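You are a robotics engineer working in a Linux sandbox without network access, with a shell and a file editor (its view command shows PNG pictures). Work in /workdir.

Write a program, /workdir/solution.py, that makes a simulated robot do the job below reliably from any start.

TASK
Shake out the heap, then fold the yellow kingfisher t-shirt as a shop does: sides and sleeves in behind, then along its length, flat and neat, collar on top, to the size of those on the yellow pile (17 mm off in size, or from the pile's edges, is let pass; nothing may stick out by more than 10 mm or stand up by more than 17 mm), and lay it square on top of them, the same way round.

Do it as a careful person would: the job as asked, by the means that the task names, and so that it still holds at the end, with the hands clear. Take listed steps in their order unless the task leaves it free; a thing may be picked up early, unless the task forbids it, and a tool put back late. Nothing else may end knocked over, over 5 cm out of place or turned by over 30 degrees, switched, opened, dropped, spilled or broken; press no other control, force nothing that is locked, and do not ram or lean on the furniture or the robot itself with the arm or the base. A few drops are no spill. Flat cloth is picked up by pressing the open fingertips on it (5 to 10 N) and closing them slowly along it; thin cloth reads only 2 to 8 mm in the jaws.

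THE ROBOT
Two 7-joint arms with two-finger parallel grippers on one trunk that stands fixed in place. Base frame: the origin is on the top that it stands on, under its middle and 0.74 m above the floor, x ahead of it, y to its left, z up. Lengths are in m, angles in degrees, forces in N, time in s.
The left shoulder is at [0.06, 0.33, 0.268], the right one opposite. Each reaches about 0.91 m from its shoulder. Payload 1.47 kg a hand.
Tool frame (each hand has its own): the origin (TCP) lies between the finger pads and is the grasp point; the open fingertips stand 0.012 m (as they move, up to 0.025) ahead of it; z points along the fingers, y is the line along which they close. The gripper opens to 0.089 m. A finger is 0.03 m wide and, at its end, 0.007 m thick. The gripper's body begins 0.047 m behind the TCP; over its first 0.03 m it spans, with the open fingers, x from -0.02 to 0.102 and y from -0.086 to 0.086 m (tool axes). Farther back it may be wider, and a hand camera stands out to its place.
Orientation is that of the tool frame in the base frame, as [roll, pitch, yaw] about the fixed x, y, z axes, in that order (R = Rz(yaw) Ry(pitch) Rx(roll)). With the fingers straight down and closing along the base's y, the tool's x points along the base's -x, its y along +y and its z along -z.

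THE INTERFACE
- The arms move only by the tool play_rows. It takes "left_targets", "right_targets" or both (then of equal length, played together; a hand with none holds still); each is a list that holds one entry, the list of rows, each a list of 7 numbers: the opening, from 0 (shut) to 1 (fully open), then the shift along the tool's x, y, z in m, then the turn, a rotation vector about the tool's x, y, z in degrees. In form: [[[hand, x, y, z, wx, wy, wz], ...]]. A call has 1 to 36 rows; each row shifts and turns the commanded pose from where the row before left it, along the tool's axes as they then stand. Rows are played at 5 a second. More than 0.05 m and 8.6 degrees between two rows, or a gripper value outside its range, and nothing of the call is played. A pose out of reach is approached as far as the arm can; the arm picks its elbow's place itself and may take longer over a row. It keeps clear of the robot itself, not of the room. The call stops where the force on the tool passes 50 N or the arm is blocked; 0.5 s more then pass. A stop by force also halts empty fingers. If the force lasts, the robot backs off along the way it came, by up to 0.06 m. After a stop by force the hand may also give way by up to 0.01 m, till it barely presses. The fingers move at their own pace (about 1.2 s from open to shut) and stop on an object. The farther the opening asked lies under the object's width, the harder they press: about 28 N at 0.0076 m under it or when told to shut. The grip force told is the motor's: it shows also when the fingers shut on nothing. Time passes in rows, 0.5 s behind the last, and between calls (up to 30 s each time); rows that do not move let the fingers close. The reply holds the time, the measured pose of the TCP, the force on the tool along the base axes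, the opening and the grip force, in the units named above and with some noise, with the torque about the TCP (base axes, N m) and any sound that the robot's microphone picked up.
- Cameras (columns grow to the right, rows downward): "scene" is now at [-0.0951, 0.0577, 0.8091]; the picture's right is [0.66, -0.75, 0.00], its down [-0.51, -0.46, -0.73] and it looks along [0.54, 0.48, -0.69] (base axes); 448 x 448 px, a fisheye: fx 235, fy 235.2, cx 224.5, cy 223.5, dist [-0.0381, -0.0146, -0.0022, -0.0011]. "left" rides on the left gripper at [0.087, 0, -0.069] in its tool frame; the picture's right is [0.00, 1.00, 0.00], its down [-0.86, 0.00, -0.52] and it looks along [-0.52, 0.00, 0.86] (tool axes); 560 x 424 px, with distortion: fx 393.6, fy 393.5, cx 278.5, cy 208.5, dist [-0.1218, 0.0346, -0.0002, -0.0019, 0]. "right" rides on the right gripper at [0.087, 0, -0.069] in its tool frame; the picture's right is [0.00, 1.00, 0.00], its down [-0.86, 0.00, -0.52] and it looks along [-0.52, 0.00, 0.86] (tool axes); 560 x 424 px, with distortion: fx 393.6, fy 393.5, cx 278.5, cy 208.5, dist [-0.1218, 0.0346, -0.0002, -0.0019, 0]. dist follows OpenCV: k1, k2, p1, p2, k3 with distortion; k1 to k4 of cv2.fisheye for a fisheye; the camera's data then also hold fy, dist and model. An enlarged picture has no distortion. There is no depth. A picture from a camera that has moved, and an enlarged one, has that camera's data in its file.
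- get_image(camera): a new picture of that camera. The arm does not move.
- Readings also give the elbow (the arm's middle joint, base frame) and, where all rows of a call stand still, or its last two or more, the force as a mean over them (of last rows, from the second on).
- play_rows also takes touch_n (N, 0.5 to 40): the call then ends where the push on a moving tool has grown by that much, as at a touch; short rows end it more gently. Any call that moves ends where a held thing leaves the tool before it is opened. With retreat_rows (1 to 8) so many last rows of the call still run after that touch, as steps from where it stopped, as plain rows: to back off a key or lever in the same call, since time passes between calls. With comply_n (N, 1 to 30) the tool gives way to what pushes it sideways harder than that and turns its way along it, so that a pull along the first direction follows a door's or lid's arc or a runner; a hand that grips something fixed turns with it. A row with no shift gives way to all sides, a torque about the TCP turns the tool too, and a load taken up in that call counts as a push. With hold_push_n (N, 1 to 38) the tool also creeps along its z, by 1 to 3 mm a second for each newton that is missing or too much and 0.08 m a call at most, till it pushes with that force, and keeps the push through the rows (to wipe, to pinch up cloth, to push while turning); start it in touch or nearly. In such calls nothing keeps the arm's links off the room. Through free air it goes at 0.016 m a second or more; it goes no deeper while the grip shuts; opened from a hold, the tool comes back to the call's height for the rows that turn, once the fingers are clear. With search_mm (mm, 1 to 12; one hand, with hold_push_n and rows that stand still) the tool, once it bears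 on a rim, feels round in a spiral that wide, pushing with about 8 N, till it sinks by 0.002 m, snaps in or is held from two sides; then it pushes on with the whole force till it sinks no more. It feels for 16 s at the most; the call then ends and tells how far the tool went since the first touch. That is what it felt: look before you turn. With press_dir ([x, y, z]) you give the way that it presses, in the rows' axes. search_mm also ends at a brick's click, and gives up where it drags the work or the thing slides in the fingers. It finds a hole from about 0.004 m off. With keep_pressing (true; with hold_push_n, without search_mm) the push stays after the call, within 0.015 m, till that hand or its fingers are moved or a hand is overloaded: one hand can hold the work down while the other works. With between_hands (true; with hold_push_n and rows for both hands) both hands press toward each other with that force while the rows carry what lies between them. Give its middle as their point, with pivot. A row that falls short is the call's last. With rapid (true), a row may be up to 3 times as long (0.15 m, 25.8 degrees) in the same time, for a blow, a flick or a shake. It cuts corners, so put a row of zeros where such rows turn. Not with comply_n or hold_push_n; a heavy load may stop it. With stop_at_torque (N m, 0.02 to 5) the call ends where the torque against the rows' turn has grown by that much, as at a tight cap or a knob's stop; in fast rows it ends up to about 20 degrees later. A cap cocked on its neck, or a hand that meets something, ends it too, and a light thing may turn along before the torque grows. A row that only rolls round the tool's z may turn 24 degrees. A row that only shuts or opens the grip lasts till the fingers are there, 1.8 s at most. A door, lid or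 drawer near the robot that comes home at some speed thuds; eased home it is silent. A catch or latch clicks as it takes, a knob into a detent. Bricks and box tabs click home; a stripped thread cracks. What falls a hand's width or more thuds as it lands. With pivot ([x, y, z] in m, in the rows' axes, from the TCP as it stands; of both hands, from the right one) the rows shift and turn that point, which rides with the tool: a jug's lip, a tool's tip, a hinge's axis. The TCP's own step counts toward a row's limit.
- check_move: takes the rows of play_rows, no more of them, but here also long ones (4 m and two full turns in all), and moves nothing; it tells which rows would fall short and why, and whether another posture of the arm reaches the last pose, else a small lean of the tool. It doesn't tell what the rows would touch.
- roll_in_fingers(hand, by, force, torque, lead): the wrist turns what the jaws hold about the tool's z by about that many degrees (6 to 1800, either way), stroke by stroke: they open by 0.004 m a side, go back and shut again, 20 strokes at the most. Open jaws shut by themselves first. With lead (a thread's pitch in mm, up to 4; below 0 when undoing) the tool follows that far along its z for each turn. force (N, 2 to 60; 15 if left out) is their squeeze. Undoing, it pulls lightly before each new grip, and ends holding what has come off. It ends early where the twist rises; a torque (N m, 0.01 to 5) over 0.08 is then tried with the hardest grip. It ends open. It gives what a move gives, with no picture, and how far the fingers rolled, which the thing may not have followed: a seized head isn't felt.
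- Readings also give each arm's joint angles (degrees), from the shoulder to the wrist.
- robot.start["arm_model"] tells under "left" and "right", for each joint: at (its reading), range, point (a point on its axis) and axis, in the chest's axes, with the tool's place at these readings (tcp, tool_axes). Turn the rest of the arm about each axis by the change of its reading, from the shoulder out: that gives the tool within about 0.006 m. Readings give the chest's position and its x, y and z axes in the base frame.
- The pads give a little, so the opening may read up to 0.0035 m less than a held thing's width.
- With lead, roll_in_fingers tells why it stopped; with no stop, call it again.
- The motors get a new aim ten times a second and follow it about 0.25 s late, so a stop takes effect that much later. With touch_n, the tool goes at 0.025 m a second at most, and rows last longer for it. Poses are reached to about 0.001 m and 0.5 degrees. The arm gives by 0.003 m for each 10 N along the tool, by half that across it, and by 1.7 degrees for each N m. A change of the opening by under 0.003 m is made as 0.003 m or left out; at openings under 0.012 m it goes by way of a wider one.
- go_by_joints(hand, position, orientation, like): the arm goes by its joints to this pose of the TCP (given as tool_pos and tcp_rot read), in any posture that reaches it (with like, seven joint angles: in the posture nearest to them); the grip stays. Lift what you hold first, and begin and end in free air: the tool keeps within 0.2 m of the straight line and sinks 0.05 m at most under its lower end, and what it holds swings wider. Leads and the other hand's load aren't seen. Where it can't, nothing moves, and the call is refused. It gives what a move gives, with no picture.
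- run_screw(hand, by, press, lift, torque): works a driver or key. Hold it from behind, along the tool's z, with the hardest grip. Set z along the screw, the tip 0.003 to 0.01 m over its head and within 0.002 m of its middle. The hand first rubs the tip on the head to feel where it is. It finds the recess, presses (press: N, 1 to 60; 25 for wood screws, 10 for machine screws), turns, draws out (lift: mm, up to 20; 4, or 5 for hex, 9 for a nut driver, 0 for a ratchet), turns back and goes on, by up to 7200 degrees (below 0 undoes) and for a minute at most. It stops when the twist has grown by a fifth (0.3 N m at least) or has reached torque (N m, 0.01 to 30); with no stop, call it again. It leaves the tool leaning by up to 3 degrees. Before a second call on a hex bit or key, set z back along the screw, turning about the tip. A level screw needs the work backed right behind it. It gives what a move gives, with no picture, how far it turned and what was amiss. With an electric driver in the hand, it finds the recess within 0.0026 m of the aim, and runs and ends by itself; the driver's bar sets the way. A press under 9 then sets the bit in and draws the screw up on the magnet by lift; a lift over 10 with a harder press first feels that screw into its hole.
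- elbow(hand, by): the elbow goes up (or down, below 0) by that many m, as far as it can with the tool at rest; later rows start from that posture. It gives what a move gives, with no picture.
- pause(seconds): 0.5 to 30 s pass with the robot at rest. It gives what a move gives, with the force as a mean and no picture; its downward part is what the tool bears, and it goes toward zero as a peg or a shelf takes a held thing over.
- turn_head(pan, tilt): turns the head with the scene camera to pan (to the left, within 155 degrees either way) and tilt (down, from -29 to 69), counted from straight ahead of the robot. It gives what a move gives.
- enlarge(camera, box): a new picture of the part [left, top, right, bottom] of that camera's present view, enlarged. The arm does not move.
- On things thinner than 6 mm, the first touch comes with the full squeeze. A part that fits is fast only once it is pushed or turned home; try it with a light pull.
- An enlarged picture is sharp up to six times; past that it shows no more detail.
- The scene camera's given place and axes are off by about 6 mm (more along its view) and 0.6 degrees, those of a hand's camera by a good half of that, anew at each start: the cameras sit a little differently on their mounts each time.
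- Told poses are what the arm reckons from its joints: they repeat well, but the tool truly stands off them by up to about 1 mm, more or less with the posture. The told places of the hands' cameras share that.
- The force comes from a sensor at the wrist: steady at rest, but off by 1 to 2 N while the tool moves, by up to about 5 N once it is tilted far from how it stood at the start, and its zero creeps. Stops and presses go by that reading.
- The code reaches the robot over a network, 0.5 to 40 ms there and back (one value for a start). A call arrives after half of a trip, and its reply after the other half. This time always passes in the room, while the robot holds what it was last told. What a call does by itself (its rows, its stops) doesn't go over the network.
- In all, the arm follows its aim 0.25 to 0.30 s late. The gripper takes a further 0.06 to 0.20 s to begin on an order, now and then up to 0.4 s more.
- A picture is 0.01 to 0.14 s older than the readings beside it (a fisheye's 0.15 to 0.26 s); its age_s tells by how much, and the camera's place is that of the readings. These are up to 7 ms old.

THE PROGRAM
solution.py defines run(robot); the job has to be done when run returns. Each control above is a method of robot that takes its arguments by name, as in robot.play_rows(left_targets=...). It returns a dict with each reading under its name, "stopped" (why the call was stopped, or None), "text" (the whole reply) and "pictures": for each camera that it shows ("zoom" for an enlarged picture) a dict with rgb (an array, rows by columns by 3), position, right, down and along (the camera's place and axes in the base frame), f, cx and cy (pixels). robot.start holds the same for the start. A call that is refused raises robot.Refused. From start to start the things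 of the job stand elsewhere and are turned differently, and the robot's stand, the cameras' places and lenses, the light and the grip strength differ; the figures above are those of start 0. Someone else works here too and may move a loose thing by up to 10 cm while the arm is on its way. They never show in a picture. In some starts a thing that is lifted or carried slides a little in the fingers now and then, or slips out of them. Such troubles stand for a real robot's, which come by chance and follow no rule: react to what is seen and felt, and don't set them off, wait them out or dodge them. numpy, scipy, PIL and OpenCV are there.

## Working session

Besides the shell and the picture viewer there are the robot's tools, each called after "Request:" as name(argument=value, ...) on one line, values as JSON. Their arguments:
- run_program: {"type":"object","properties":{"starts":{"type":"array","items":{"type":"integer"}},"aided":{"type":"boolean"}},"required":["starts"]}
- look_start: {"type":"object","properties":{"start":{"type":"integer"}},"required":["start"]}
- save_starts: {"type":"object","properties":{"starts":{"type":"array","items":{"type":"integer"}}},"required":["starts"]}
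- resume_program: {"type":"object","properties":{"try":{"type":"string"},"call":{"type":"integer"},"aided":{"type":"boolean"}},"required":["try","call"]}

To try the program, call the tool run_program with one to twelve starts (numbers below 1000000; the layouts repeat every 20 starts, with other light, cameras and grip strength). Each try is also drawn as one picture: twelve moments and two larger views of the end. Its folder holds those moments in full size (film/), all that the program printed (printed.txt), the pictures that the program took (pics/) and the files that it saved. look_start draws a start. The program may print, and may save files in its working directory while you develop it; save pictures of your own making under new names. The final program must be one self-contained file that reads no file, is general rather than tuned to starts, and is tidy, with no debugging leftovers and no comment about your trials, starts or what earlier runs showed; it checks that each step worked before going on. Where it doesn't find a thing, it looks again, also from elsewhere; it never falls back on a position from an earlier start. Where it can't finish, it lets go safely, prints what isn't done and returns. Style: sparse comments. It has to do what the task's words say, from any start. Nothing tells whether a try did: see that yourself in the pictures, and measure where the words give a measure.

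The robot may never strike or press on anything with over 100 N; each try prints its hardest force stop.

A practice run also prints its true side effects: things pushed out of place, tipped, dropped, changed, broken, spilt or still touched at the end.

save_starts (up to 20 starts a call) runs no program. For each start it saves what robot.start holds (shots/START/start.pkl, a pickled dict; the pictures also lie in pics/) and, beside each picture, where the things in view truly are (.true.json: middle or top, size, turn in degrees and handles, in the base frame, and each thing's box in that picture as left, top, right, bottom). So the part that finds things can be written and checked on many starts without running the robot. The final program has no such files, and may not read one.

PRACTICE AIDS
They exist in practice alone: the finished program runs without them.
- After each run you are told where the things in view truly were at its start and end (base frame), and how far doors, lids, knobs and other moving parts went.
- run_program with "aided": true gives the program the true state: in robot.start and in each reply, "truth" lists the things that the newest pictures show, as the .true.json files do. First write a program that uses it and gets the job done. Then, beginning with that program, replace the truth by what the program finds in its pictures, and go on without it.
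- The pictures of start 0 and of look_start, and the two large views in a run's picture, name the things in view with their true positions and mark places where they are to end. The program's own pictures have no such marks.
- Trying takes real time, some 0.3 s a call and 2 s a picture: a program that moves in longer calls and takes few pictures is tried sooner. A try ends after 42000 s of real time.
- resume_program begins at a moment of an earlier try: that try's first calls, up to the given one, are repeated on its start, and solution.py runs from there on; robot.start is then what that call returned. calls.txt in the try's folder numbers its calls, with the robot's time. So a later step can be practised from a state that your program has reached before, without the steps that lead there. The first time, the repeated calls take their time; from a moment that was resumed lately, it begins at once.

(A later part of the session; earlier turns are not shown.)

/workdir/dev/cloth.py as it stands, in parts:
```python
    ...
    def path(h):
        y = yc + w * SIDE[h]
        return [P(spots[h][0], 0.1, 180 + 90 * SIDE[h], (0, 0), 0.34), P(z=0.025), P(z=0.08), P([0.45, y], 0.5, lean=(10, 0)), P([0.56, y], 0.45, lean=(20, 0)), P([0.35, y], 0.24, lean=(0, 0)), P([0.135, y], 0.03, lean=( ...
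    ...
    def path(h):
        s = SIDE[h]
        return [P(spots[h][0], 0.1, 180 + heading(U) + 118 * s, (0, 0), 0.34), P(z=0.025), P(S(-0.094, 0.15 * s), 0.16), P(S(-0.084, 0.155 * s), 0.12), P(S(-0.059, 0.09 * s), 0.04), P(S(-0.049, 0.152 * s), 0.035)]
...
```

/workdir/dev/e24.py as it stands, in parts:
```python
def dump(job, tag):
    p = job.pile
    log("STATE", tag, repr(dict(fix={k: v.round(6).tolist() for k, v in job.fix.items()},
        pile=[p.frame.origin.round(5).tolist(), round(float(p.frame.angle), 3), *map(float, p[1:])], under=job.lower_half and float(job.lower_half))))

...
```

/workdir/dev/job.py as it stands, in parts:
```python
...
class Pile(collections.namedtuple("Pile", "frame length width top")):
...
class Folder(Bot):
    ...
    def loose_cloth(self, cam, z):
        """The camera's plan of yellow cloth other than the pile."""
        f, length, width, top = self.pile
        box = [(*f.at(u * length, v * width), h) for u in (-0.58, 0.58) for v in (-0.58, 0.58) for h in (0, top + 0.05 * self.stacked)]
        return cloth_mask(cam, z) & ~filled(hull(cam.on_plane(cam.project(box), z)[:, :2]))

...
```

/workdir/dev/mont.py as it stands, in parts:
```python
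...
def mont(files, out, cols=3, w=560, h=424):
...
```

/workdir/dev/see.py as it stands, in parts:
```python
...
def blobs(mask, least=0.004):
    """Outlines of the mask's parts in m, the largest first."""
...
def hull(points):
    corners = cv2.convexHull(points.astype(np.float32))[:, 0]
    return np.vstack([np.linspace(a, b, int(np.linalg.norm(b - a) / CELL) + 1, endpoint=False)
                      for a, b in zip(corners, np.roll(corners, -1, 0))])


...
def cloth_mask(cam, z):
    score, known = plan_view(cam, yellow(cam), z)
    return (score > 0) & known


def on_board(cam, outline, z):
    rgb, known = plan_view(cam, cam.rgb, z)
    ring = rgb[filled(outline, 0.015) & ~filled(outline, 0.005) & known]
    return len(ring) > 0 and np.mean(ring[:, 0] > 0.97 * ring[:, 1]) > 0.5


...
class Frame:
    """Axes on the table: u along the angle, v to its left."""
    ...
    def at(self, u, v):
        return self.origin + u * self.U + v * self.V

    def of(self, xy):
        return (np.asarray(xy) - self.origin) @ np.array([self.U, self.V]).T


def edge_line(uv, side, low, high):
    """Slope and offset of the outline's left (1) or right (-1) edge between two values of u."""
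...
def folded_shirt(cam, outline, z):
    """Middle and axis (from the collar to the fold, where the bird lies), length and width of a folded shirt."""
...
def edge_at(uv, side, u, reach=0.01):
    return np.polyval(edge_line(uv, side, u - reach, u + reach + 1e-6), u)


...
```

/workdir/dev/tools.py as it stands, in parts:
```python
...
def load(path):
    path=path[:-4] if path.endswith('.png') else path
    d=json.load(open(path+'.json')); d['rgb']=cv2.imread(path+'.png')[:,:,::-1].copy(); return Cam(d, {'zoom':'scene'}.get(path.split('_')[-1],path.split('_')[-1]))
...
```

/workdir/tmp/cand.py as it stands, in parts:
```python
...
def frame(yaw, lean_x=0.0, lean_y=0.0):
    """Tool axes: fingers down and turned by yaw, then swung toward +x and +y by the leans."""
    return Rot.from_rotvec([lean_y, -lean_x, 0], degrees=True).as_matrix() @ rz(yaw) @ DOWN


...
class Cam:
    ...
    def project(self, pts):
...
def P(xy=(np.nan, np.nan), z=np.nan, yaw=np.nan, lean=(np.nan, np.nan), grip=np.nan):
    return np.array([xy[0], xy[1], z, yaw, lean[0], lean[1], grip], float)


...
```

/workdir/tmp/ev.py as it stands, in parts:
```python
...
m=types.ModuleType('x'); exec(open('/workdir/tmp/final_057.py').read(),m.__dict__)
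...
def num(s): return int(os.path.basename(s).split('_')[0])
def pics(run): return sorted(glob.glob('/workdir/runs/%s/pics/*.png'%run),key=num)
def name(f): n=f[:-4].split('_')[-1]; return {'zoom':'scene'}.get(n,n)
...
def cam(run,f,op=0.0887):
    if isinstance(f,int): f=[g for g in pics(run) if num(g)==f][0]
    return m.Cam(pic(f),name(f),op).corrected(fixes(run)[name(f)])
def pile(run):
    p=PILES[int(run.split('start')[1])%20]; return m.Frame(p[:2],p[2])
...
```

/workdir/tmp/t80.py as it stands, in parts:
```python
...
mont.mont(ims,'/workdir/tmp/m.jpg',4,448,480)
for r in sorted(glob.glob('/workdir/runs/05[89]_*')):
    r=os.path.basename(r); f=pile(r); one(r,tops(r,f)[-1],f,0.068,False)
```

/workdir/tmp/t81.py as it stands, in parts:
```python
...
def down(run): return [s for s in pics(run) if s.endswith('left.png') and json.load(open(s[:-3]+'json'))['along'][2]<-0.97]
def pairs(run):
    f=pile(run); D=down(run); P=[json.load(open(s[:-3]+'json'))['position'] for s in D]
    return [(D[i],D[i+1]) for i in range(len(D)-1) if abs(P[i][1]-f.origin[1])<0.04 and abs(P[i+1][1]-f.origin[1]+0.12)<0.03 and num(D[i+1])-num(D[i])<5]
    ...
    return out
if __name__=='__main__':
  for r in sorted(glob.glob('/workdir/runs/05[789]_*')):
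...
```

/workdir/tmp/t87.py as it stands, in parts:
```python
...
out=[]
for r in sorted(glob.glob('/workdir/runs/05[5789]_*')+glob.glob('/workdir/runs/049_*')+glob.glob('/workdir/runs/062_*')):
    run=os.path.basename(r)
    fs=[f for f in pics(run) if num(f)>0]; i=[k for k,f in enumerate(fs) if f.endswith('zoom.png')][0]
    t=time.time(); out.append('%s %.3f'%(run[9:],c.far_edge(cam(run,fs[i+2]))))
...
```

View /workdir/tmp/m.jpg

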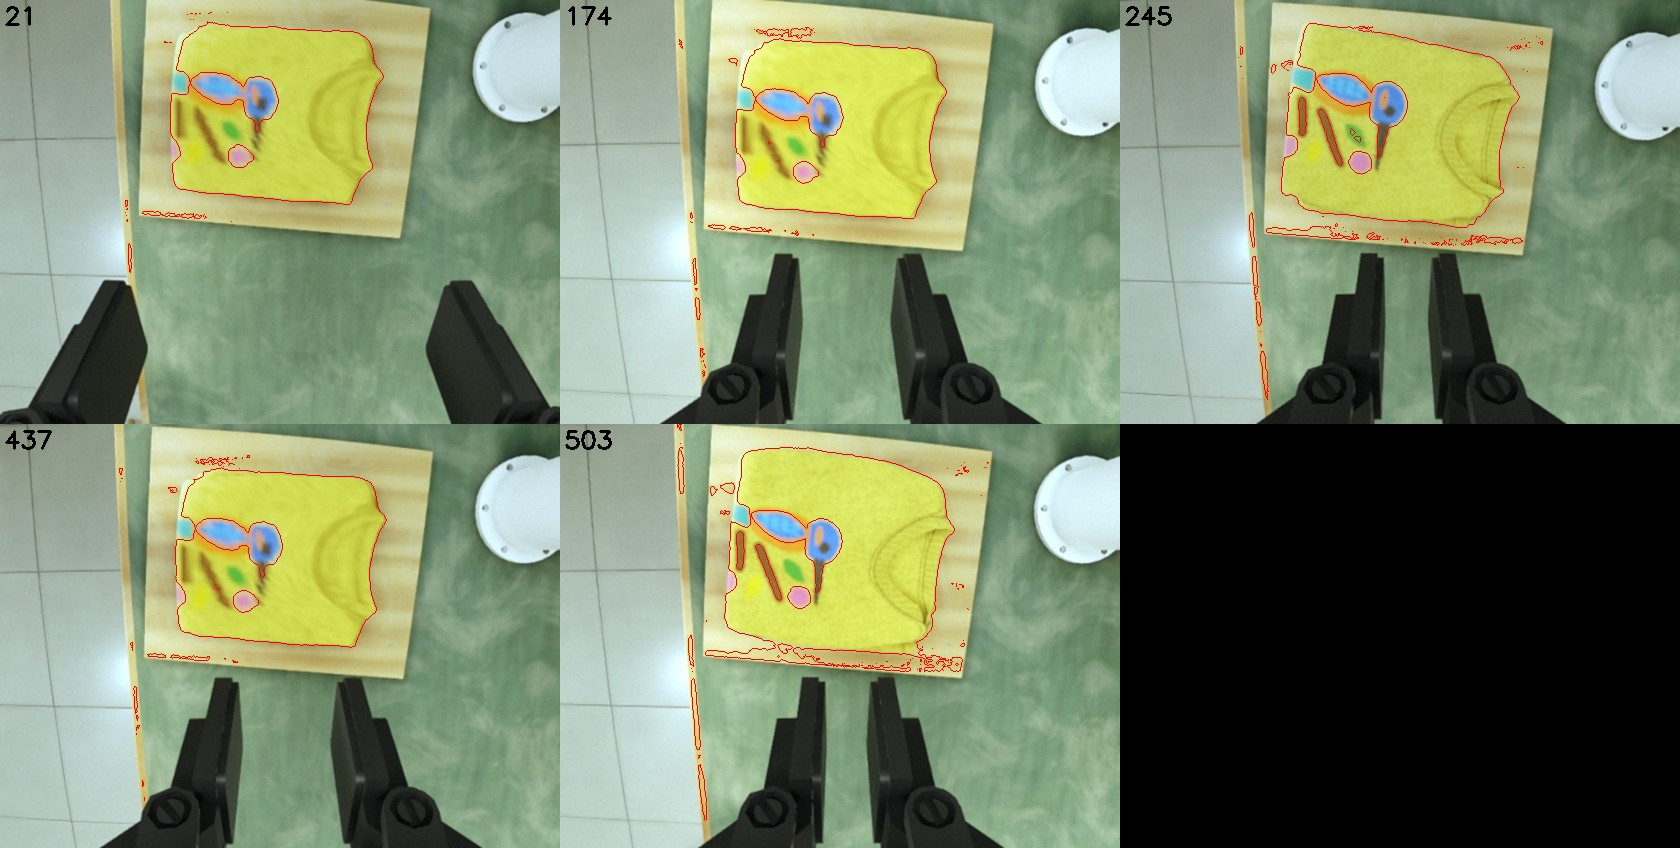

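View /workdir/tmp/m1.jpg

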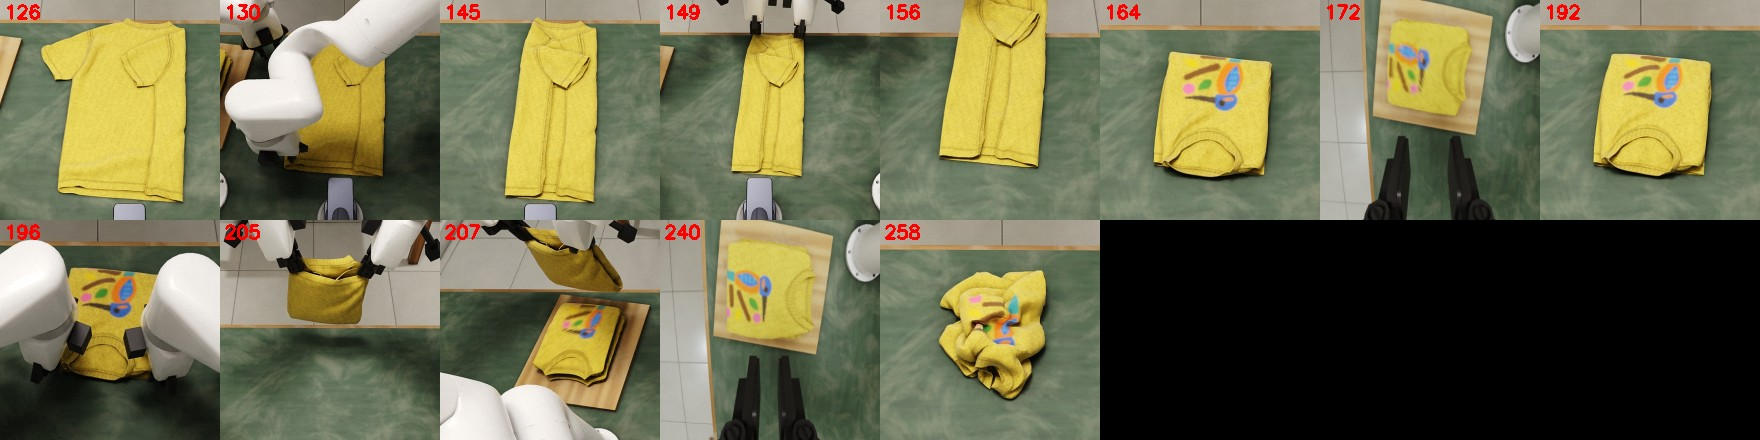

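View /workdir/tmp/m2.jpg

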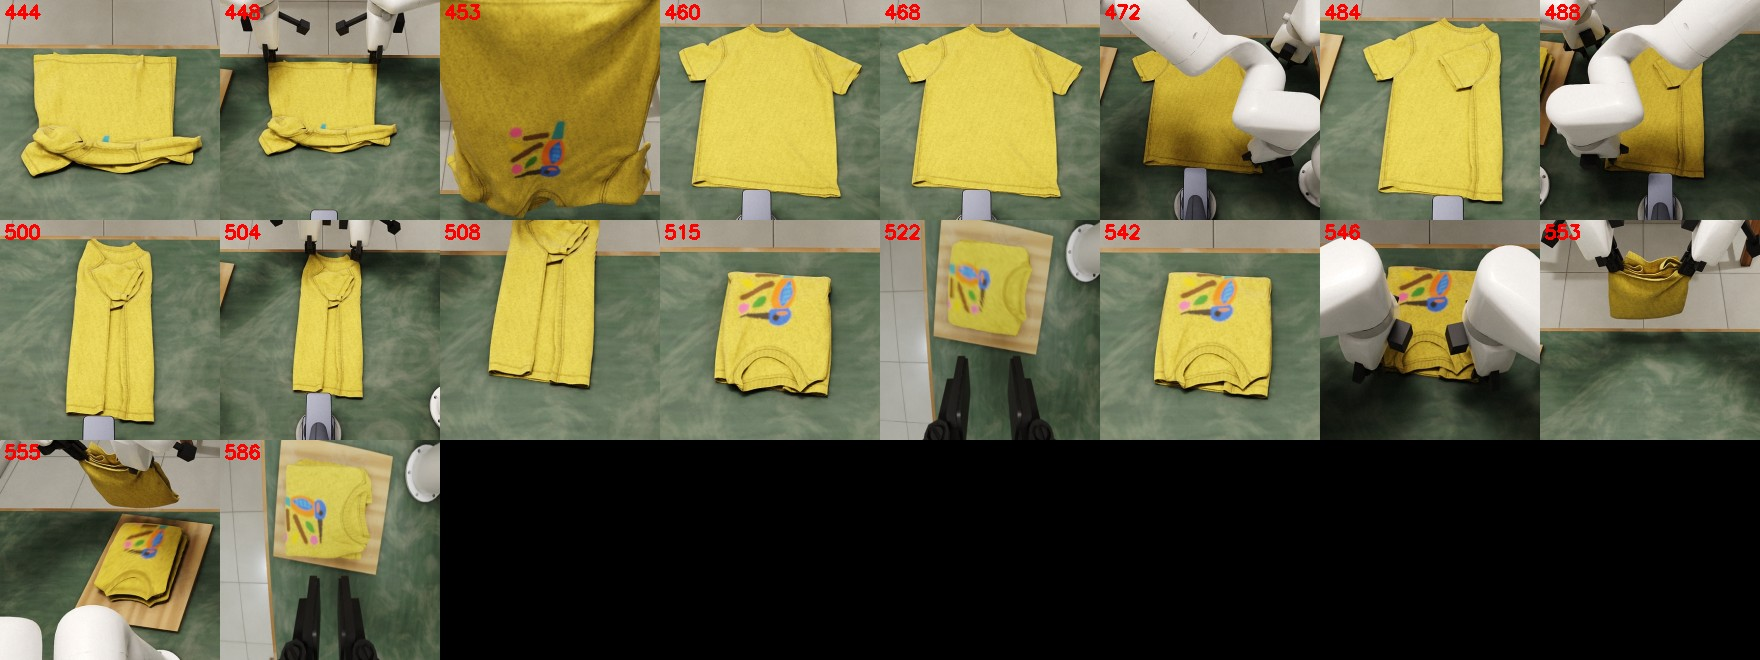

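```bash
cd /workdir && cat > tmp/t90.py <<'EOF'
import sys,time,math; sys.path.insert(0,'/workdir/tmp')
from t81 import *
from concurrent.futures import ProcessPoolExecutor
def rect(c,f,z,label):
    u,v=np.meshgrid(np.arange(0.15,-0.15,-0.0005),np.arange(0.14,-0.14,-0.0005),indexing='ij')
    pts=np.dstack([f.origin+u[...,None]*f.U+v[...,None]*f.V,np.full(u.shape,z)])
    im=np.ascontiguousarray(cv2.remap(c.rgb,c.project(pts).astype(np.float32),None,cv2.INTER_LINEAR)[:,:,::-1])
    cv2.rectangle(im,(280-189,300-229),(280+189,300+229),(0,0,255),1); cv2.putText(im,label,(4,24),0,0.8,(0,0,0),2); return im
def one(r):
    run=os.path.basename(r); P=pics(run); pf=pile(run); out=[]
    D=[s for s in down(run) if abs(json.load(open(s[:-3]+'json'))['position'][1]-pf.origin[1])<0.03]
    for i,s in enumerate(P[:-5]):
        if [name(x) for x in P[i:i+4]]==['left','right','scene','scene'] and P[i+2].endswith('zoom.png') and P[i+3].endswith('zoom.png') and P[i-1].endswith('zoom.png'):
            try:
                seen=cam(run,[d for d in D if num(d)<num(s)][-1]); fo=[m.hull(o) for o in m.blobs(m.cloth_mask(seen,0.046),0.01) if m.on_board(seen,o,0.046)][0]
                pl=m.Pile(*m.folded_shirt(seen,fo,0.046),0.046); job=types.SimpleNamespace(pile=pl,stacked=False); loose=lambda c,z:m.Folder.loose_cloth(job,c,z)
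                c=cam(run,P[i-2]); f,L,W=m.folded_shirt(c,m.hull(m.blobs(loose(c,0.01))[0]),0.01)
                c=cam(run,P[i+2]); tw=math.degrees(m.edge_line(f.of(m.blobs(loose(c,0.1))[0])[:,::-1],-1,-0.06,0.06)[0])
                e=[d for d in D if num(d)>num(s)][0]; c=cam(run,e)
                o=[o for o in m.blobs(m.cloth_mask(c,0.068),0.01) if np.linalg.norm(o.mean(0)-pf.origin)<0.1][0]; uv=pf.of(o)
                fold=-math.degrees(m.edge_line(pf.of(m.hull(o))[:,::-1],1,-0.06,0.06)[0])
                out.append((pf.angle,'%s #%d pile %5.1f seen %5.1f off %s | pkg ang %5.1f L %.3f W %.3f | twist %5.1f turn %5.1f | fold edge %5.1f u %4.0f %4.0f v %4.0f %4.0f'%(run,num(s),pf.angle,pl.frame.angle-pf.angle,(1000*pf.of(pl.frame.origin)).round(),f.angle,L,W,tw,np.clip(0.28*tw,-5,3),fold,*(1000*np.r_[uv[:,0].min(),uv[:,0].max(),uv[:,1].min(),uv[:,1].max()]))))
            except Exception as ex: out.append((99,run+repr(ex)))
    return out
if __name__=='__main__':
    with ProcessPoolExecutor(4) as ex: R=sum(ex.map(one,sorted(glob.glob('/workdir/runs/05[89]_*')+glob.glob('/workdir/runs/062_*')+glob.glob('/workdir/runs/073_*')+sys.argv[1:])),[])
    for _,l in sorted(R): print(l)
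    run='073_start1316'; f=pile(run)
    ims=[rect(cam(run,172),f,0.048,'172'),rect(cam(run,240),f,0.068,'240'),rect(cam(run,522),f,0.048,'522'),rect(cam(run,586),f,0.068,'586')]+[cv2.resize(cam(run,k).rgb[:,:,::-1],(560,600)) for k in (192,205,542,553)]
    mont.mont(ims,'/workdir/tmp/m.jpg',4,420,450)
EOF
time python3 tmp/t90.py
```

```text
058_start1014 #171 pile  -9.0 seen  -0.1 off [-1. -2.] | pkg ang  -4.4 L 0.225 W 0.184 | twist  -4.2 turn  -1.2 | fold edge  -2.2 u -121  114 v  -99   94
062_start1214 #204 pile  -9.0 seen  -0.0 off [-1. -1.] | pkg ang  -7.9 L 0.221 W 0.180 | twist  -8.0 turn  -2.2 | fold edge   1.5 u -126  111 v  -89   94
073_start1314 #201 pile  -9.0 seen  -0.9 off [ 1. -1.] | pkg ang  -8.7 L 0.228 W 0.181 | twist   2.4 turn   0.7 | fold edge  -1.1 u -118  117 v  -92   90
058_start1016 #169 pile  -7.0 seen   0.7 off [-1. -1.] | pkg ang  -9.5 L 0.228 W 0.187 | twist  13.1 turn   3.0 | fold edge   2.2 u -118  118 v  -99   96
073_start1316 #202 pile  -7.0 seen   0.4 off [ 0. -2.] | pkg ang  -5.4 L 0.222 W 0.179 | twist   0.0 turn   0.0 | fold edge   3.3 u -127  111 v  -89  102
073_start1316 #550 pile  -7.0 seen   0.8 off [-1. -2.] | pkg ang  -3.8 L 0.221 W 0.180 | twist  -9.7 turn  -2.7 | fold edge   3.9 u -114  116 v  -88  106
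058_start1004 #189 pile  -6.0 seen   0.0 off [-0. -1.] | pkg ang  -7.9 L 0.226 W 0.179 | twist   6.5 turn   1.8 | fold edge  -0.7 u -116  116 v  -94   92
058_start1010 #188 pile  -6.0 seen   0.0 off [-1. -0.] | pkg ang  -8.4 L 0.223 W 0.183 | twist   3.9 turn   1.1 | fold edge   0.3 u -117  113 v  -99   96
073_start1304 #220 pile  -6.0 seen   1.1 off [-0. -2.] | pkg ang  -0.9 L 0.221 W 0.182 | twist   5.1 turn   1.4 | fold edge   1.1 u -120  111 v  -96   92
073_start1310 #222 pile  -6.0 seen   1.4 off [-0. -1.] | pkg ang  -4.3 L 0.225 W 0.181 | twist   7.6 turn   2.1 | fold edge   0.2 u -116  119 v  -99   91
058_start1000 #173 pile  -4.0 seen   0.4 off [-0. -0.] | pkg ang  -9.7 L 0.220 W 0.185 | twist   7.5 turn   2.1 | fold edge  -1.8 u -114  117 v -102   96
058_start1006 #172 pile  -4.0 seen   0.8 off [-0. -2.] | pkg ang  -9.2 L 0.223 W 0.187 | twist  -7.9 turn  -2.2 | fold edge   3.9 u -114  118 v  -96  102
062_start1200 #209 pile  -4.0 seen   1.0 off [-2. -0.] | pkg ang  -6.1 L 0.222 W 0.190 | twist   0.5 turn   0.1 | fold edge  -0.2 u -128  106 v  -97   99
062_start1206 #208 pile  -4.0 seen   1.2 off [-1. -1.] | pkg ang  -8.8 L 0.226 W 0.189 | twist   3.7 turn   1.0 | fold edge   1.4 u -113  114 v -102   89
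073_start1300 #205 pile  -4.0 seen   0.5 off [-2.  0.] | pkg ang  -6.2 L 0.227 W 0.179 | twist  -2.3 turn  -0.6 | fold edge   0.4 u -120  113 v  -88   90
073_start1306 #205 pile  -4.0 seen  -2.5 off [-3. -5.] | pkg ang  -8.8 L 0.229 W 0.185 | twist   3.4 turn   0.9 | fold edge  -3.4 u -120  119 v -106   90
073_start1306 #466 pile  -4.0 seen  -2.3 off [-3. -4.] | pkg ang  -6.8 L 0.221 W 0.193 | twist   5.8 turn   1.6 | fold edge  -0.1 u -143  134 v -108  112
059_start1108 #175 pile  -3.0 seen   0.7 off [-1. -1.] | pkg ang  -8.4 L 0.227 W 0.179 | twist  -1.8 turn  -0.5 | fold edge   0.3 u -121  113 v  -95   88
073_start1308 #204 pile  -3.0 seen   0.2 off [-0. -2.] | pkg ang  -5.7 L 0.229 W 0.179 | twist  -7.6 turn  -2.1 | fold edge   1.6 u -116  117 v  -89   96
058_start1012 #187 pile  -2.0 seen   0.8 off [-0. -1.] | pkg ang  -0.0 L 0.224 W 0.186 | twist   2.5 turn   0.7 | fold edge  -1.1 u -113  115 v  -98   98
062_start1212 #282 pile  -2.0 seen   1.0 off [-0. -2.] | pkg ang -10.7 L 0.222 W 0.184 | twist  -0.3 turn  -0.1 | fold edge   4.4 u -119  119 v  -98   95
073_start1312 #223 pile  -2.0 seen  -0.1 off [ 0. -1.] | pkg ang -13.3 L 0.226 W 0.189 | twist   2.9 turn   0.8 | fold edge   0.3 u -116  114 v  -97  101
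058_start1011 #172 pile  -1.0 seen   0.5 off [ 0. -1.] | pkg ang  -0.9 L 0.228 W 0.182 | twist  -1.7 turn  -0.5 | fold edge   0.9 u -114  120 v  -95   96
058_start1007 #200 pile   0.0 seen   0.1 off [-0. -2.] | pkg ang   0.6 L 0.223 W 0.184 | twist   8.0 turn   2.2 | fold edge   0.1 u -109  119 v  -97   95
062_start1207 #223 pile   0.0 seen   0.0 off [-1. -0.] | pkg ang  -3.4 L 0.215 W 0.180 | twist  -2.3 turn  -0.6 | fold edge   0.5 u -127  105 v  -87   99
073_start1307 #261 pile   0.0 seen   0.1 off [-0. -2.] | pkg ang  -4.6 L 0.225 W 0.177 | twist   7.2 turn   2.0 | fold edge  -3.2 u -105  121 v -103   87
058_start1019 #173 pile   1.0 seen  -0.8 off [ 0. -1.] | pkg ang  -3.9 L 0.220 W 0.178 | twist  -4.2 turn  -1.2 | fold edge   2.4 u -115  110 v  -87   99
059_start1117 #232 pile   1.0 seen  -0.6 off [ 0. -1.] | pkg ang  -2.1 L 0.226 W 0.184 | twist   6.8 turn   1.9 | fold edge  -0.3 u -120  108 v  -99   98
062_start1217 #237 pile   1.0 seen  -0.3 off [-0. -2.] | pkg ang   0.8 L 0.229 W 0.186 | twist  -1.1 turn  -0.3 | fold edge  -1.1 u -115  118 v  -96  102
062_start1219 #248 pile   1.0 seen  -1.3 off [-1. -2.] | pkg ang  -1.5 L 0.224 W 0.185 | twist  -2.1 turn  -0.6 | fold edge  -1.4 u -118  107 v  -95   94
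073_start1319 #199 pile   1.0 seen  -0.6 off [-0. -1.] | pkg ang  -4.7 L 0.226 W 0.184 | twist   9.0 turn   2.5 | fold edge  -1.0 u -109  119 v -101   96
059_start1113 #199 pile   4.0 seen  -1.2 off [-1. -0.] | pkg ang   0.3 L 0.218 W 0.186 | twist   8.0 turn   2.2 | fold edge  -4.5 u -108  115 v -103   94
062_start1213 #241 pile   4.0 seen  -0.2 off [ 1. -1.] | pkg ang  -6.9 L 0.228 W 0.184 | twist   4.1 turn   1.1 | fold edge   0.1 u -112  116 v  -94  100
073_start1313 #215 pile   4.0 seen  -0.6 off [ 0. -2.] | pkg ang  -1.4 L 0.223 W 0.178 | twist  -1.1 turn  -0.3 | fold edge   2.5 u -114  117 v  -88   95
058_start1015 #187 pile   5.0 seen   0.3 off [ 0. -1.] | pkg ang  -4.4 L 0.219 W 0.178 | twist  -1.3 turn  -0.4 | fold edge   0.1 u -108  118 v  -88   99
059_start1102 #172 pile   5.0 seen   1.1 off [-2. -1.] | pkg ang  -6.3 L 0.221 W 0.187 | twist  -0.9 turn  -0.3 | fold edge   4.2 u -150  103 v  -88  117
059_start1102 #583 pile   5.0 seen   2.2 off [-7.  0.] | pkg ang  -7.0 L 0.221 W 0.183 | twist  -5.1 turn  -1.4 | fold edge   6.4 u -129  108 v  -91  109
059_start1105 #187 pile   5.0 seen  -0.5 off [-1. -1.] | pkg ang  -3.0 L 0.229 W 0.180 | twist  -5.2 turn  -1.4 | fold edge  -0.9 u -118  114 v  -91   94
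062_start1202 #203 pile   5.0 seen  -0.2 off [ 0. -1.] | pkg ang  -7.5 L 0.223 W 0.182 | twist   2.8 turn   0.8 | fold edge  -1.8 u -116  115 v  -97   94
073_start1302 #209 pile   5.0 seen  -0.6 off [-1.  0.] | pkg ang  -5.7 L 0.221 W 0.185 | twist   5.2 turn   1.5 | fold edge  -0.8 u -114  114 v  -97   93
058_start1009 #187 pile   6.0 seen   0.2 off [-0. -1.] | pkg ang  -3.4 L 0.223 W 0.181 | twist   2.9 turn   0.8 | fold edge   1.5 u -112  118 v  -97   97
059_start1101 #185 pile   6.0 seen  -0.2 off [ 2. -1.] | pkg ang  -2.3 L 0.224 W 0.184 | twist  10.1 turn   2.8 | fold edge  -1.1 u -111  117 v -104   92
062_start1201 #218 pile   6.0 seen   0.4 off [ 0. -1.] | pkg ang  -0.8 L 0.222 W 0.178 | twist   0.5 turn   0.1 | fold edge   1.3 u -112  117 v  -87  101
062_start1209 #222 pile   6.0 seen   0.1 off [-0. -2.] | pkg ang  -0.0 L 0.218 W 0.182 | twist  -0.1 turn  -0.0 | fold edge   1.0 u -115  119 v  -98   96
059_start1118 #186 pile   7.0 seen  -0.1 off [-1. -1.] | pkg ang  -0.7 L 0.225 W 0.179 | twist   5.8 turn   1.6 | fold edge  -0.1 u -117  119 v  -95   92
059_start1103 #171 pile  14.0 seen   0.7 off [1. 0.] | pkg ang  -0.4 L 0.226 W 0.184 | twist   2.1 turn   0.6 | fold edge  -2.1 u -114  116 v  -94   92
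062_start1203 #242 pile  14.0 seen   0.0 off [-0. -1.] | pkg ang  -3.2 L 0.228 W 0.179 | twist  -3.1 turn  -0.9 | fold edge   0.5 u -114  112 v  -93   91
real	0m12.215s
user	0m21.572s
sys	0m1.688s
```

View /workdir/tmp/m.jpg

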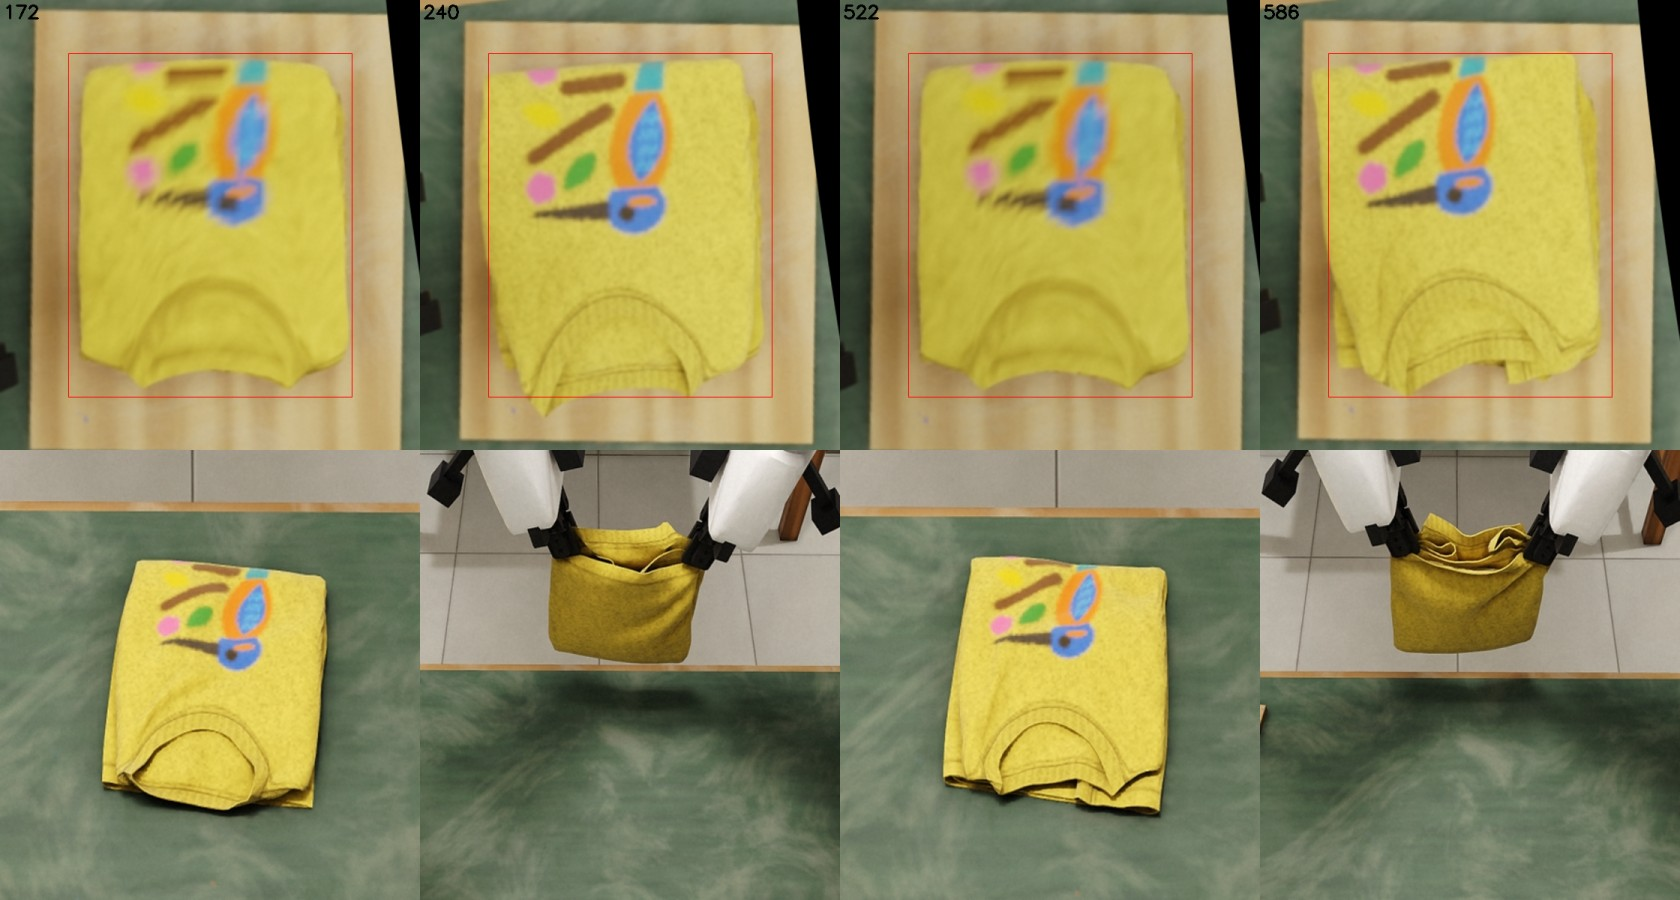

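```bash
cd /workdir && cat > tmp/t91.py <<'EOF'
import sys,time,math; sys.path.insert(0,'/workdir/tmp')
from t81 import *
from concurrent.futures import ProcessPoolExecutor
from scipy.optimize import minimize
def samp(c,img,f,u,v,z):
    pts=np.dstack([f.origin+u[...,None]*f.U+v[...,None]*f.V,np.full(u.shape,z)])
    return cv2.remap(img,c.project(pts).astype(np.float32),None,cv2.INTER_LINEAR)
def feat(c,s):
    a=cv2.GaussianBlur(c.rgb.astype(np.float32),(0,0),s)+8; a=np.log(a); return a
def one(r):
    run=os.path.basename(r); P=pics(run); pf=pile(run); out=[]
    D=[s for s in down(run) if abs(json.load(open(s[:-3]+'json'))['position'][1]-pf.origin[1])<0.03]
    for i,s in enumerate(P[:-5]):
        if [name(x) for x in P[i:i+4]]==['left','right','scene','scene'] and P[i+2].endswith('zoom.png') and P[i+3].endswith('zoom.png') and P[i-1].endswith('zoom.png'):
            try:
                seen=cam(run,[d for d in D if num(d)<num(s)][-1]); fo=[m.hull(o) for o in m.blobs(m.cloth_mask(seen,0.046),0.01) if m.on_board(seen,o,0.046)][0]
                pl=m.Pile(*m.folded_shirt(seen,fo,0.046),0.046); job=types.SimpleNamespace(pile=pl,stacked=False); loose=lambda c,z:m.Folder.loose_cloth(job,c,z)
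                c0=cam(run,P[i-2]); f,L,W=m.folded_shirt(c0,m.hull(m.blobs(loose(c0,0.01))[0]),0.01)
                c=cam(run,P[i+2]); huv=f.of(m.blobs(loose(c,0.1))[0]); ln=m.edge_line(huv[:,::-1],-1,-0.06,0.06); tw=math.degrees(ln[0])
                side=(m.edge_at(huv,1,ln[1]+0.035)+m.edge_at(huv,-1,ln[1]+0.035))/2
                e=[d for d in D if num(d)>num(s)][0]; c=cam(run,e)
                u,v=np.meshgrid(np.arange(-0.02,0.09,0.001),np.arange(-0.06,0.07,0.001),indexing='ij')
                A=samp(c0,feat(c0,2),f,u,v,0.017); A=(A-A.mean((0,1)))/A.std((0,1)); F=feat(c,1)
                def cost(x):
                    B=samp(c,F,m.Frame(pl.frame.at(x[0]/1000,x[1]/1000),pl.frame.angle+x[2]),u,v,0.068); return -(A*(B-B.mean((0,1)))/B.std((0,1))).mean()
                x0=min(((a,b,0) for a in range(-16,17,4) for b in range(-16,17,4)),key=cost)
                R=minimize(cost,x0,method='Nelder-Mead',options=dict(initial_simplex=np.array(x0)+np.r_[[[0,0,0]],2*np.eye(3)]))
                out.append((run,num(s),pf.angle,f.angle,L,W,tw,np.clip(0.28*tw,-5,3),1000*side,1000*(ln[1]-L/2),*R.x,-R.fun))
            except Exception as ex: print(run,repr(ex))
    return out
if __name__=='__main__':
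    with ProcessPoolExecutor(4) as ex: R=sum(ex.map(one,sorted(glob.glob('/workdir/runs/05[89]_*')+glob.glob('/workdir/runs/062_*')+glob.glob('/workdir/runs/073_*')+sys.argv[1:])),[])
    pickle.dump(R,open('/workdir/tmp/land.pkl','wb'))
    for r in sorted(R,key=lambda r:r[6]): print('%s #%d pile %5.1f pkg %5.1f L %.3f W %.3f twist %5.1f turn %5.1f side %5.1f low %5.1f | du %5.1f dv %5.1f ang %5.1f fit %.2f'%r)
    X=np.array([r[2:] for r in R if '1102' not in r[0]])
    for nm,y in (('ang',X[:,10]),('dv',X[:,9]),('du',X[:,8])):
        for cols in ((4,),(4,6),(4,6,0),(4,6,0,1,2,7)):
            A=np.c_[np.ones(len(X)),X[:,cols]]; k=np.linalg.lstsq(A,y,rcond=None)[0]; print(nm,cols,k.round(3),'sd',y.std().round(2),'->',(y-A@k).std().round(2))
EOF
time python3 tmp/t91.py
```

```text
073_start1316 #550 pile  -7.0 pkg  -3.8 L 0.221 W 0.180 twist  -9.7 turn  -2.7 side   9.6 low  14.6 | du  -5.1 dv  12.4 ang   2.5 fit 0.92
062_start1214 #204 pile  -9.0 pkg  -7.9 L 0.221 W 0.180 twist  -8.0 turn  -2.2 side  -1.1 low  -0.6 | du -14.2 dv   5.4 ang   1.5 fit 0.86
058_start1006 #172 pile  -4.0 pkg  -9.2 L 0.223 W 0.187 twist  -7.9 turn  -2.2 side   1.1 low   4.0 | du  -1.0 dv   2.6 ang   2.4 fit 0.93
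073_start1308 #204 pile  -3.0 pkg  -5.7 L 0.229 W 0.179 twist  -7.6 turn  -2.1 side   1.1 low   8.7 | du  -8.7 dv   6.8 ang   2.3 fit 0.93
059_start1105 #187 pile   5.0 pkg  -3.0 L 0.229 W 0.180 twist  -5.2 turn  -1.4 side  -2.3 low   9.5 | du -14.4 dv   3.9 ang  -1.0 fit 0.84
059_start1102 #583 pile   5.0 pkg  -7.0 L 0.221 W 0.183 twist  -5.1 turn  -1.4 side   3.5 low   5.0 | du -14.4 dv  11.8 ang   0.6 fit 0.89
058_start1014 #171 pile  -9.0 pkg  -4.4 L 0.225 W 0.184 twist  -4.2 turn  -1.2 side  -1.2 low   6.5 | du  -6.4 dv   4.3 ang  -8.7 fit 0.79
058_start1019 #173 pile   1.0 pkg  -3.9 L 0.220 W 0.178 twist  -4.2 turn  -1.2 side   0.1 low  12.0 | du  -8.4 dv   8.7 ang   2.3 fit 0.88
062_start1203 #242 pile  14.0 pkg  -3.2 L 0.228 W 0.179 twist  -3.1 turn  -0.9 side   1.0 low  10.2 | du  -4.4 dv  -1.8 ang  -0.7 fit 0.91
073_start1300 #205 pile  -4.0 pkg  -6.2 L 0.227 W 0.179 twist  -2.3 turn  -0.6 side  -1.2 low   0.8 | du -10.0 dv   2.6 ang  -0.6 fit 0.93
062_start1207 #223 pile   0.0 pkg  -3.4 L 0.215 W 0.180 twist  -2.3 turn  -0.6 side   0.1 low   5.7 | du -18.8 dv   9.1 ang  -1.4 fit 0.83
062_start1219 #248 pile   1.0 pkg  -1.5 L 0.224 W 0.185 twist  -2.1 turn  -0.6 side  -4.6 low   0.9 | du -12.0 dv   3.1 ang   0.9 fit 0.79
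059_start1108 #175 pile  -3.0 pkg  -8.4 L 0.227 W 0.179 twist  -1.8 turn  -0.5 side  -2.7 low   1.4 | du -12.4 dv   0.0 ang  -1.9 fit 0.96
058_start1011 #172 pile  -1.0 pkg  -0.9 L 0.228 W 0.182 twist  -1.7 turn  -0.5 side  -2.3 low  -2.1 | du  -2.5 dv  -0.5 ang   0.6 fit 0.88
058_start1015 #187 pile   5.0 pkg  -4.4 L 0.219 W 0.178 twist  -1.3 turn  -0.4 side   3.7 low   6.6 | du  -5.7 dv  13.4 ang  -2.0 fit 0.86
073_start1313 #215 pile   4.0 pkg  -1.4 L 0.223 W 0.178 twist  -1.1 turn  -0.3 side   2.1 low   4.1 | du  -7.6 dv   5.1 ang   1.7 fit 0.89
062_start1217 #237 pile   1.0 pkg   0.8 L 0.229 W 0.186 twist  -1.1 turn  -0.3 side  -0.5 low  -1.1 | du  -8.0 dv   5.8 ang   1.4 fit 0.75
059_start1102 #172 pile   5.0 pkg  -6.3 L 0.221 W 0.187 twist  -0.9 turn  -0.3 side   1.5 low -12.7 | du -31.0 dv  16.0 ang   4.3 fit 0.90
062_start1212 #282 pile  -2.0 pkg -10.7 L 0.222 W 0.184 twist  -0.3 turn  -0.1 side   4.2 low   0.8 | du  -2.0 dv  -1.0 ang   1.3 fit 0.90
062_start1209 #222 pile   6.0 pkg  -0.0 L 0.218 W 0.182 twist  -0.1 turn  -0.0 side  -1.3 low  -7.3 | du  -5.3 dv   4.4 ang  -0.4 fit 0.88
073_start1316 #202 pile  -7.0 pkg  -5.4 L 0.222 W 0.179 twist   0.0 turn   0.0 side  10.4 low   0.6 | du -13.7 dv  10.9 ang   4.6 fit 0.92
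062_start1200 #209 pile  -4.0 pkg  -6.1 L 0.222 W 0.190 twist   0.5 turn   0.1 side  -3.3 low   6.4 | du -12.8 dv   3.6 ang  -1.6 fit 0.91
062_start1201 #218 pile   6.0 pkg  -0.8 L 0.222 W 0.178 twist   0.5 turn   0.1 side   4.8 low   5.6 | du  -8.0 dv   7.4 ang   1.3 fit 0.88
059_start1103 #171 pile  14.0 pkg  -0.4 L 0.226 W 0.184 twist   2.1 turn   0.6 side  -3.2 low   5.0 | du  -5.2 dv  -0.8 ang  -1.6 fit 0.90
073_start1314 #201 pile  -9.0 pkg  -8.7 L 0.228 W 0.181 twist   2.4 turn   0.7 side  -1.9 low   0.9 | du  -7.6 dv   2.5 ang  -1.9 fit 0.92
058_start1012 #187 pile  -2.0 pkg  -0.0 L 0.224 W 0.186 twist   2.5 turn   0.7 side  -1.8 low   4.1 | du  -2.3 dv  -0.1 ang  -0.5 fit 0.87
062_start1202 #203 pile   5.0 pkg  -7.5 L 0.223 W 0.182 twist   2.8 turn   0.8 side  -1.0 low   0.4 | du  -8.1 dv   1.2 ang  -0.7 fit 0.88
073_start1312 #223 pile  -2.0 pkg -13.3 L 0.226 W 0.189 twist   2.9 turn   0.8 side   3.6 low   0.3 | du  -7.0 dv   8.1 ang  -0.4 fit 0.87
058_start1009 #187 pile   6.0 pkg  -3.4 L 0.223 W 0.181 twist   2.9 turn   0.8 side   3.0 low  -1.8 | du  -3.8 dv  -0.1 ang   2.1 fit 0.91
073_start1306 #205 pile  -4.0 pkg  -8.8 L 0.229 W 0.185 twist   3.4 turn   0.9 side  -2.4 low  -4.8 | du  -8.0 dv   0.6 ang  -4.8 fit 0.87
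062_start1206 #208 pile  -4.0 pkg  -8.8 L 0.226 W 0.189 twist   3.7 turn   1.0 side  -4.1 low   5.4 | du  -9.7 dv  -3.9 ang   0.6 fit 0.81
058_start1010 #188 pile  -6.0 pkg  -8.4 L 0.223 W 0.183 twist   3.9 turn   1.1 side   6.2 low   8.1 | du  -4.2 dv   4.1 ang   0.1 fit 0.90
062_start1213 #241 pile   4.0 pkg  -6.9 L 0.228 W 0.184 twist   4.1 turn   1.1 side  10.0 low   3.0 | du  -2.4 dv   1.1 ang   1.0 fit 0.91
073_start1304 #220 pile  -6.0 pkg  -0.9 L 0.221 W 0.182 twist   5.1 turn   1.4 side   7.7 low  19.7 | du -10.5 dv   1.0 ang   1.6 fit 0.80
073_start1302 #209 pile   5.0 pkg  -5.7 L 0.221 W 0.185 twist   5.2 turn   1.5 side   1.3 low  18.3 | du  -6.9 dv   0.0 ang  -2.1 fit 0.90
073_start1306 #466 pile  -4.0 pkg  -6.8 L 0.221 W 0.193 twist   5.8 turn   1.6 side   1.1 low  -0.9 | du  -4.5 dv   2.7 ang  -2.3 fit 0.86
059_start1118 #186 pile   7.0 pkg  -0.7 L 0.225 W 0.179 twist   5.8 turn   1.6 side   2.4 low  -5.3 | du  -5.9 dv  -0.2 ang   1.1 fit 0.90
058_start1004 #189 pile  -6.0 pkg  -7.9 L 0.226 W 0.179 twist   6.5 turn   1.8 side   0.5 low   5.2 | du  -8.2 dv   4.0 ang  -2.0 fit 0.88
059_start1117 #232 pile   1.0 pkg  -2.1 L 0.226 W 0.184 twist   6.8 turn   1.9 side   3.1 low   4.1 | du  -7.0 dv  -0.1 ang   0.3 fit 0.85
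073_start1307 #261 pile   0.0 pkg  -4.6 L 0.225 W 0.177 twist   7.2 turn   2.0 side  -2.0 low   5.7 | du  -2.4 dv  -2.8 ang  -6.0 fit 0.86
058_start1000 #173 pile  -4.0 pkg  -9.7 L 0.220 W 0.185 twist   7.5 turn   2.1 side   0.8 low  -8.4 | du  -4.3 dv   2.6 ang  -2.8 fit 0.92
073_start1310 #222 pile  -6.0 pkg  -4.3 L 0.225 W 0.181 twist   7.6 turn   2.1 side   3.3 low   2.6 | du  -2.3 dv  -4.7 ang  -1.4 fit 0.87
058_start1007 #200 pile   0.0 pkg   0.6 L 0.223 W 0.184 twist   8.0 turn   2.2 side   5.8 low  -4.9 | du   2.4 dv   2.1 ang  -1.1 fit 0.87
059_start1113 #199 pile   4.0 pkg   0.3 L 0.218 W 0.186 twist   8.0 turn   2.2 side -10.9 low   3.6 | du  -1.9 dv  -1.7 ang  -3.5 fit 0.84
073_start1319 #199 pile   1.0 pkg  -4.7 L 0.226 W 0.184 twist   9.0 turn   2.5 side   4.1 low   0.8 | du   1.1 dv   2.4 ang  -3.3 fit 0.89
059_start1101 #185 pile   6.0 pkg  -2.3 L 0.224 W 0.184 twist  10.1 turn   2.8 side  -1.2 low  -3.0 | du  -4.5 dv   2.2 ang  -3.1 fit 0.88
058_start1016 #169 pile  -7.0 pkg  -9.5 L 0.228 W 0.187 twist  13.1 turn   3.0 side   5.4 low  -6.8 | du  -5.5 dv   0.5 ang   0.2 fit 0.89
ang (4,) [-0.309 -0.164] sd 2.42 -> 2.26
ang (4, 6) [-0.579 -0.176  0.275] sd 2.42 -> 1.96
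ang (4, 6, 0) [-0.564 -0.18   0.286  0.052] sd 2.42 -> 1.94
ang (4, 6, 0, 1, 2, 7) [ 1.397 -0.201  0.303  0.036  0.068 -6.508 -0.055] sd 2.42 -> 1.91
dv (4,) [ 3.455 -0.386] sd 4.01 -> 3.47
dv (4, 6) [ 3.086 -0.402  0.375] sd 4.01 -> 3.11
dv (4, 6, 0) [ 3.074 -0.398  0.366 -0.04 ] sd 4.01 -> 3.1
dv (4, 6, 0, 1, 2, 7) [ 9.20380e+01 -4.12000e-01  3.68000e-01 -5.30000e-02  4.00000e-02
 -3.95261e+02 -7.60000e-02] sd 4.01 -> 2.79
du (4,) [-7.227  0.339] sd 4.28 -> 3.9
du (4, 6) [-7.375  0.333  0.15 ] sd 4.28 -> 3.85
du (4, 6, 0) [-7.337  0.321  0.18   0.133] sd 4.28 -> 3.78
du (4, 6, 0, 1, 2, 7) [-3.22790e+01  2.81000e-01  2.13000e-01  1.11000e-01  1.03000e-01
  1.14932e+02 -9.30000e-02] sd 4.28 -> 3.71
real	0m18.409s
user	0m34.733s
sys	0m1.168s
```

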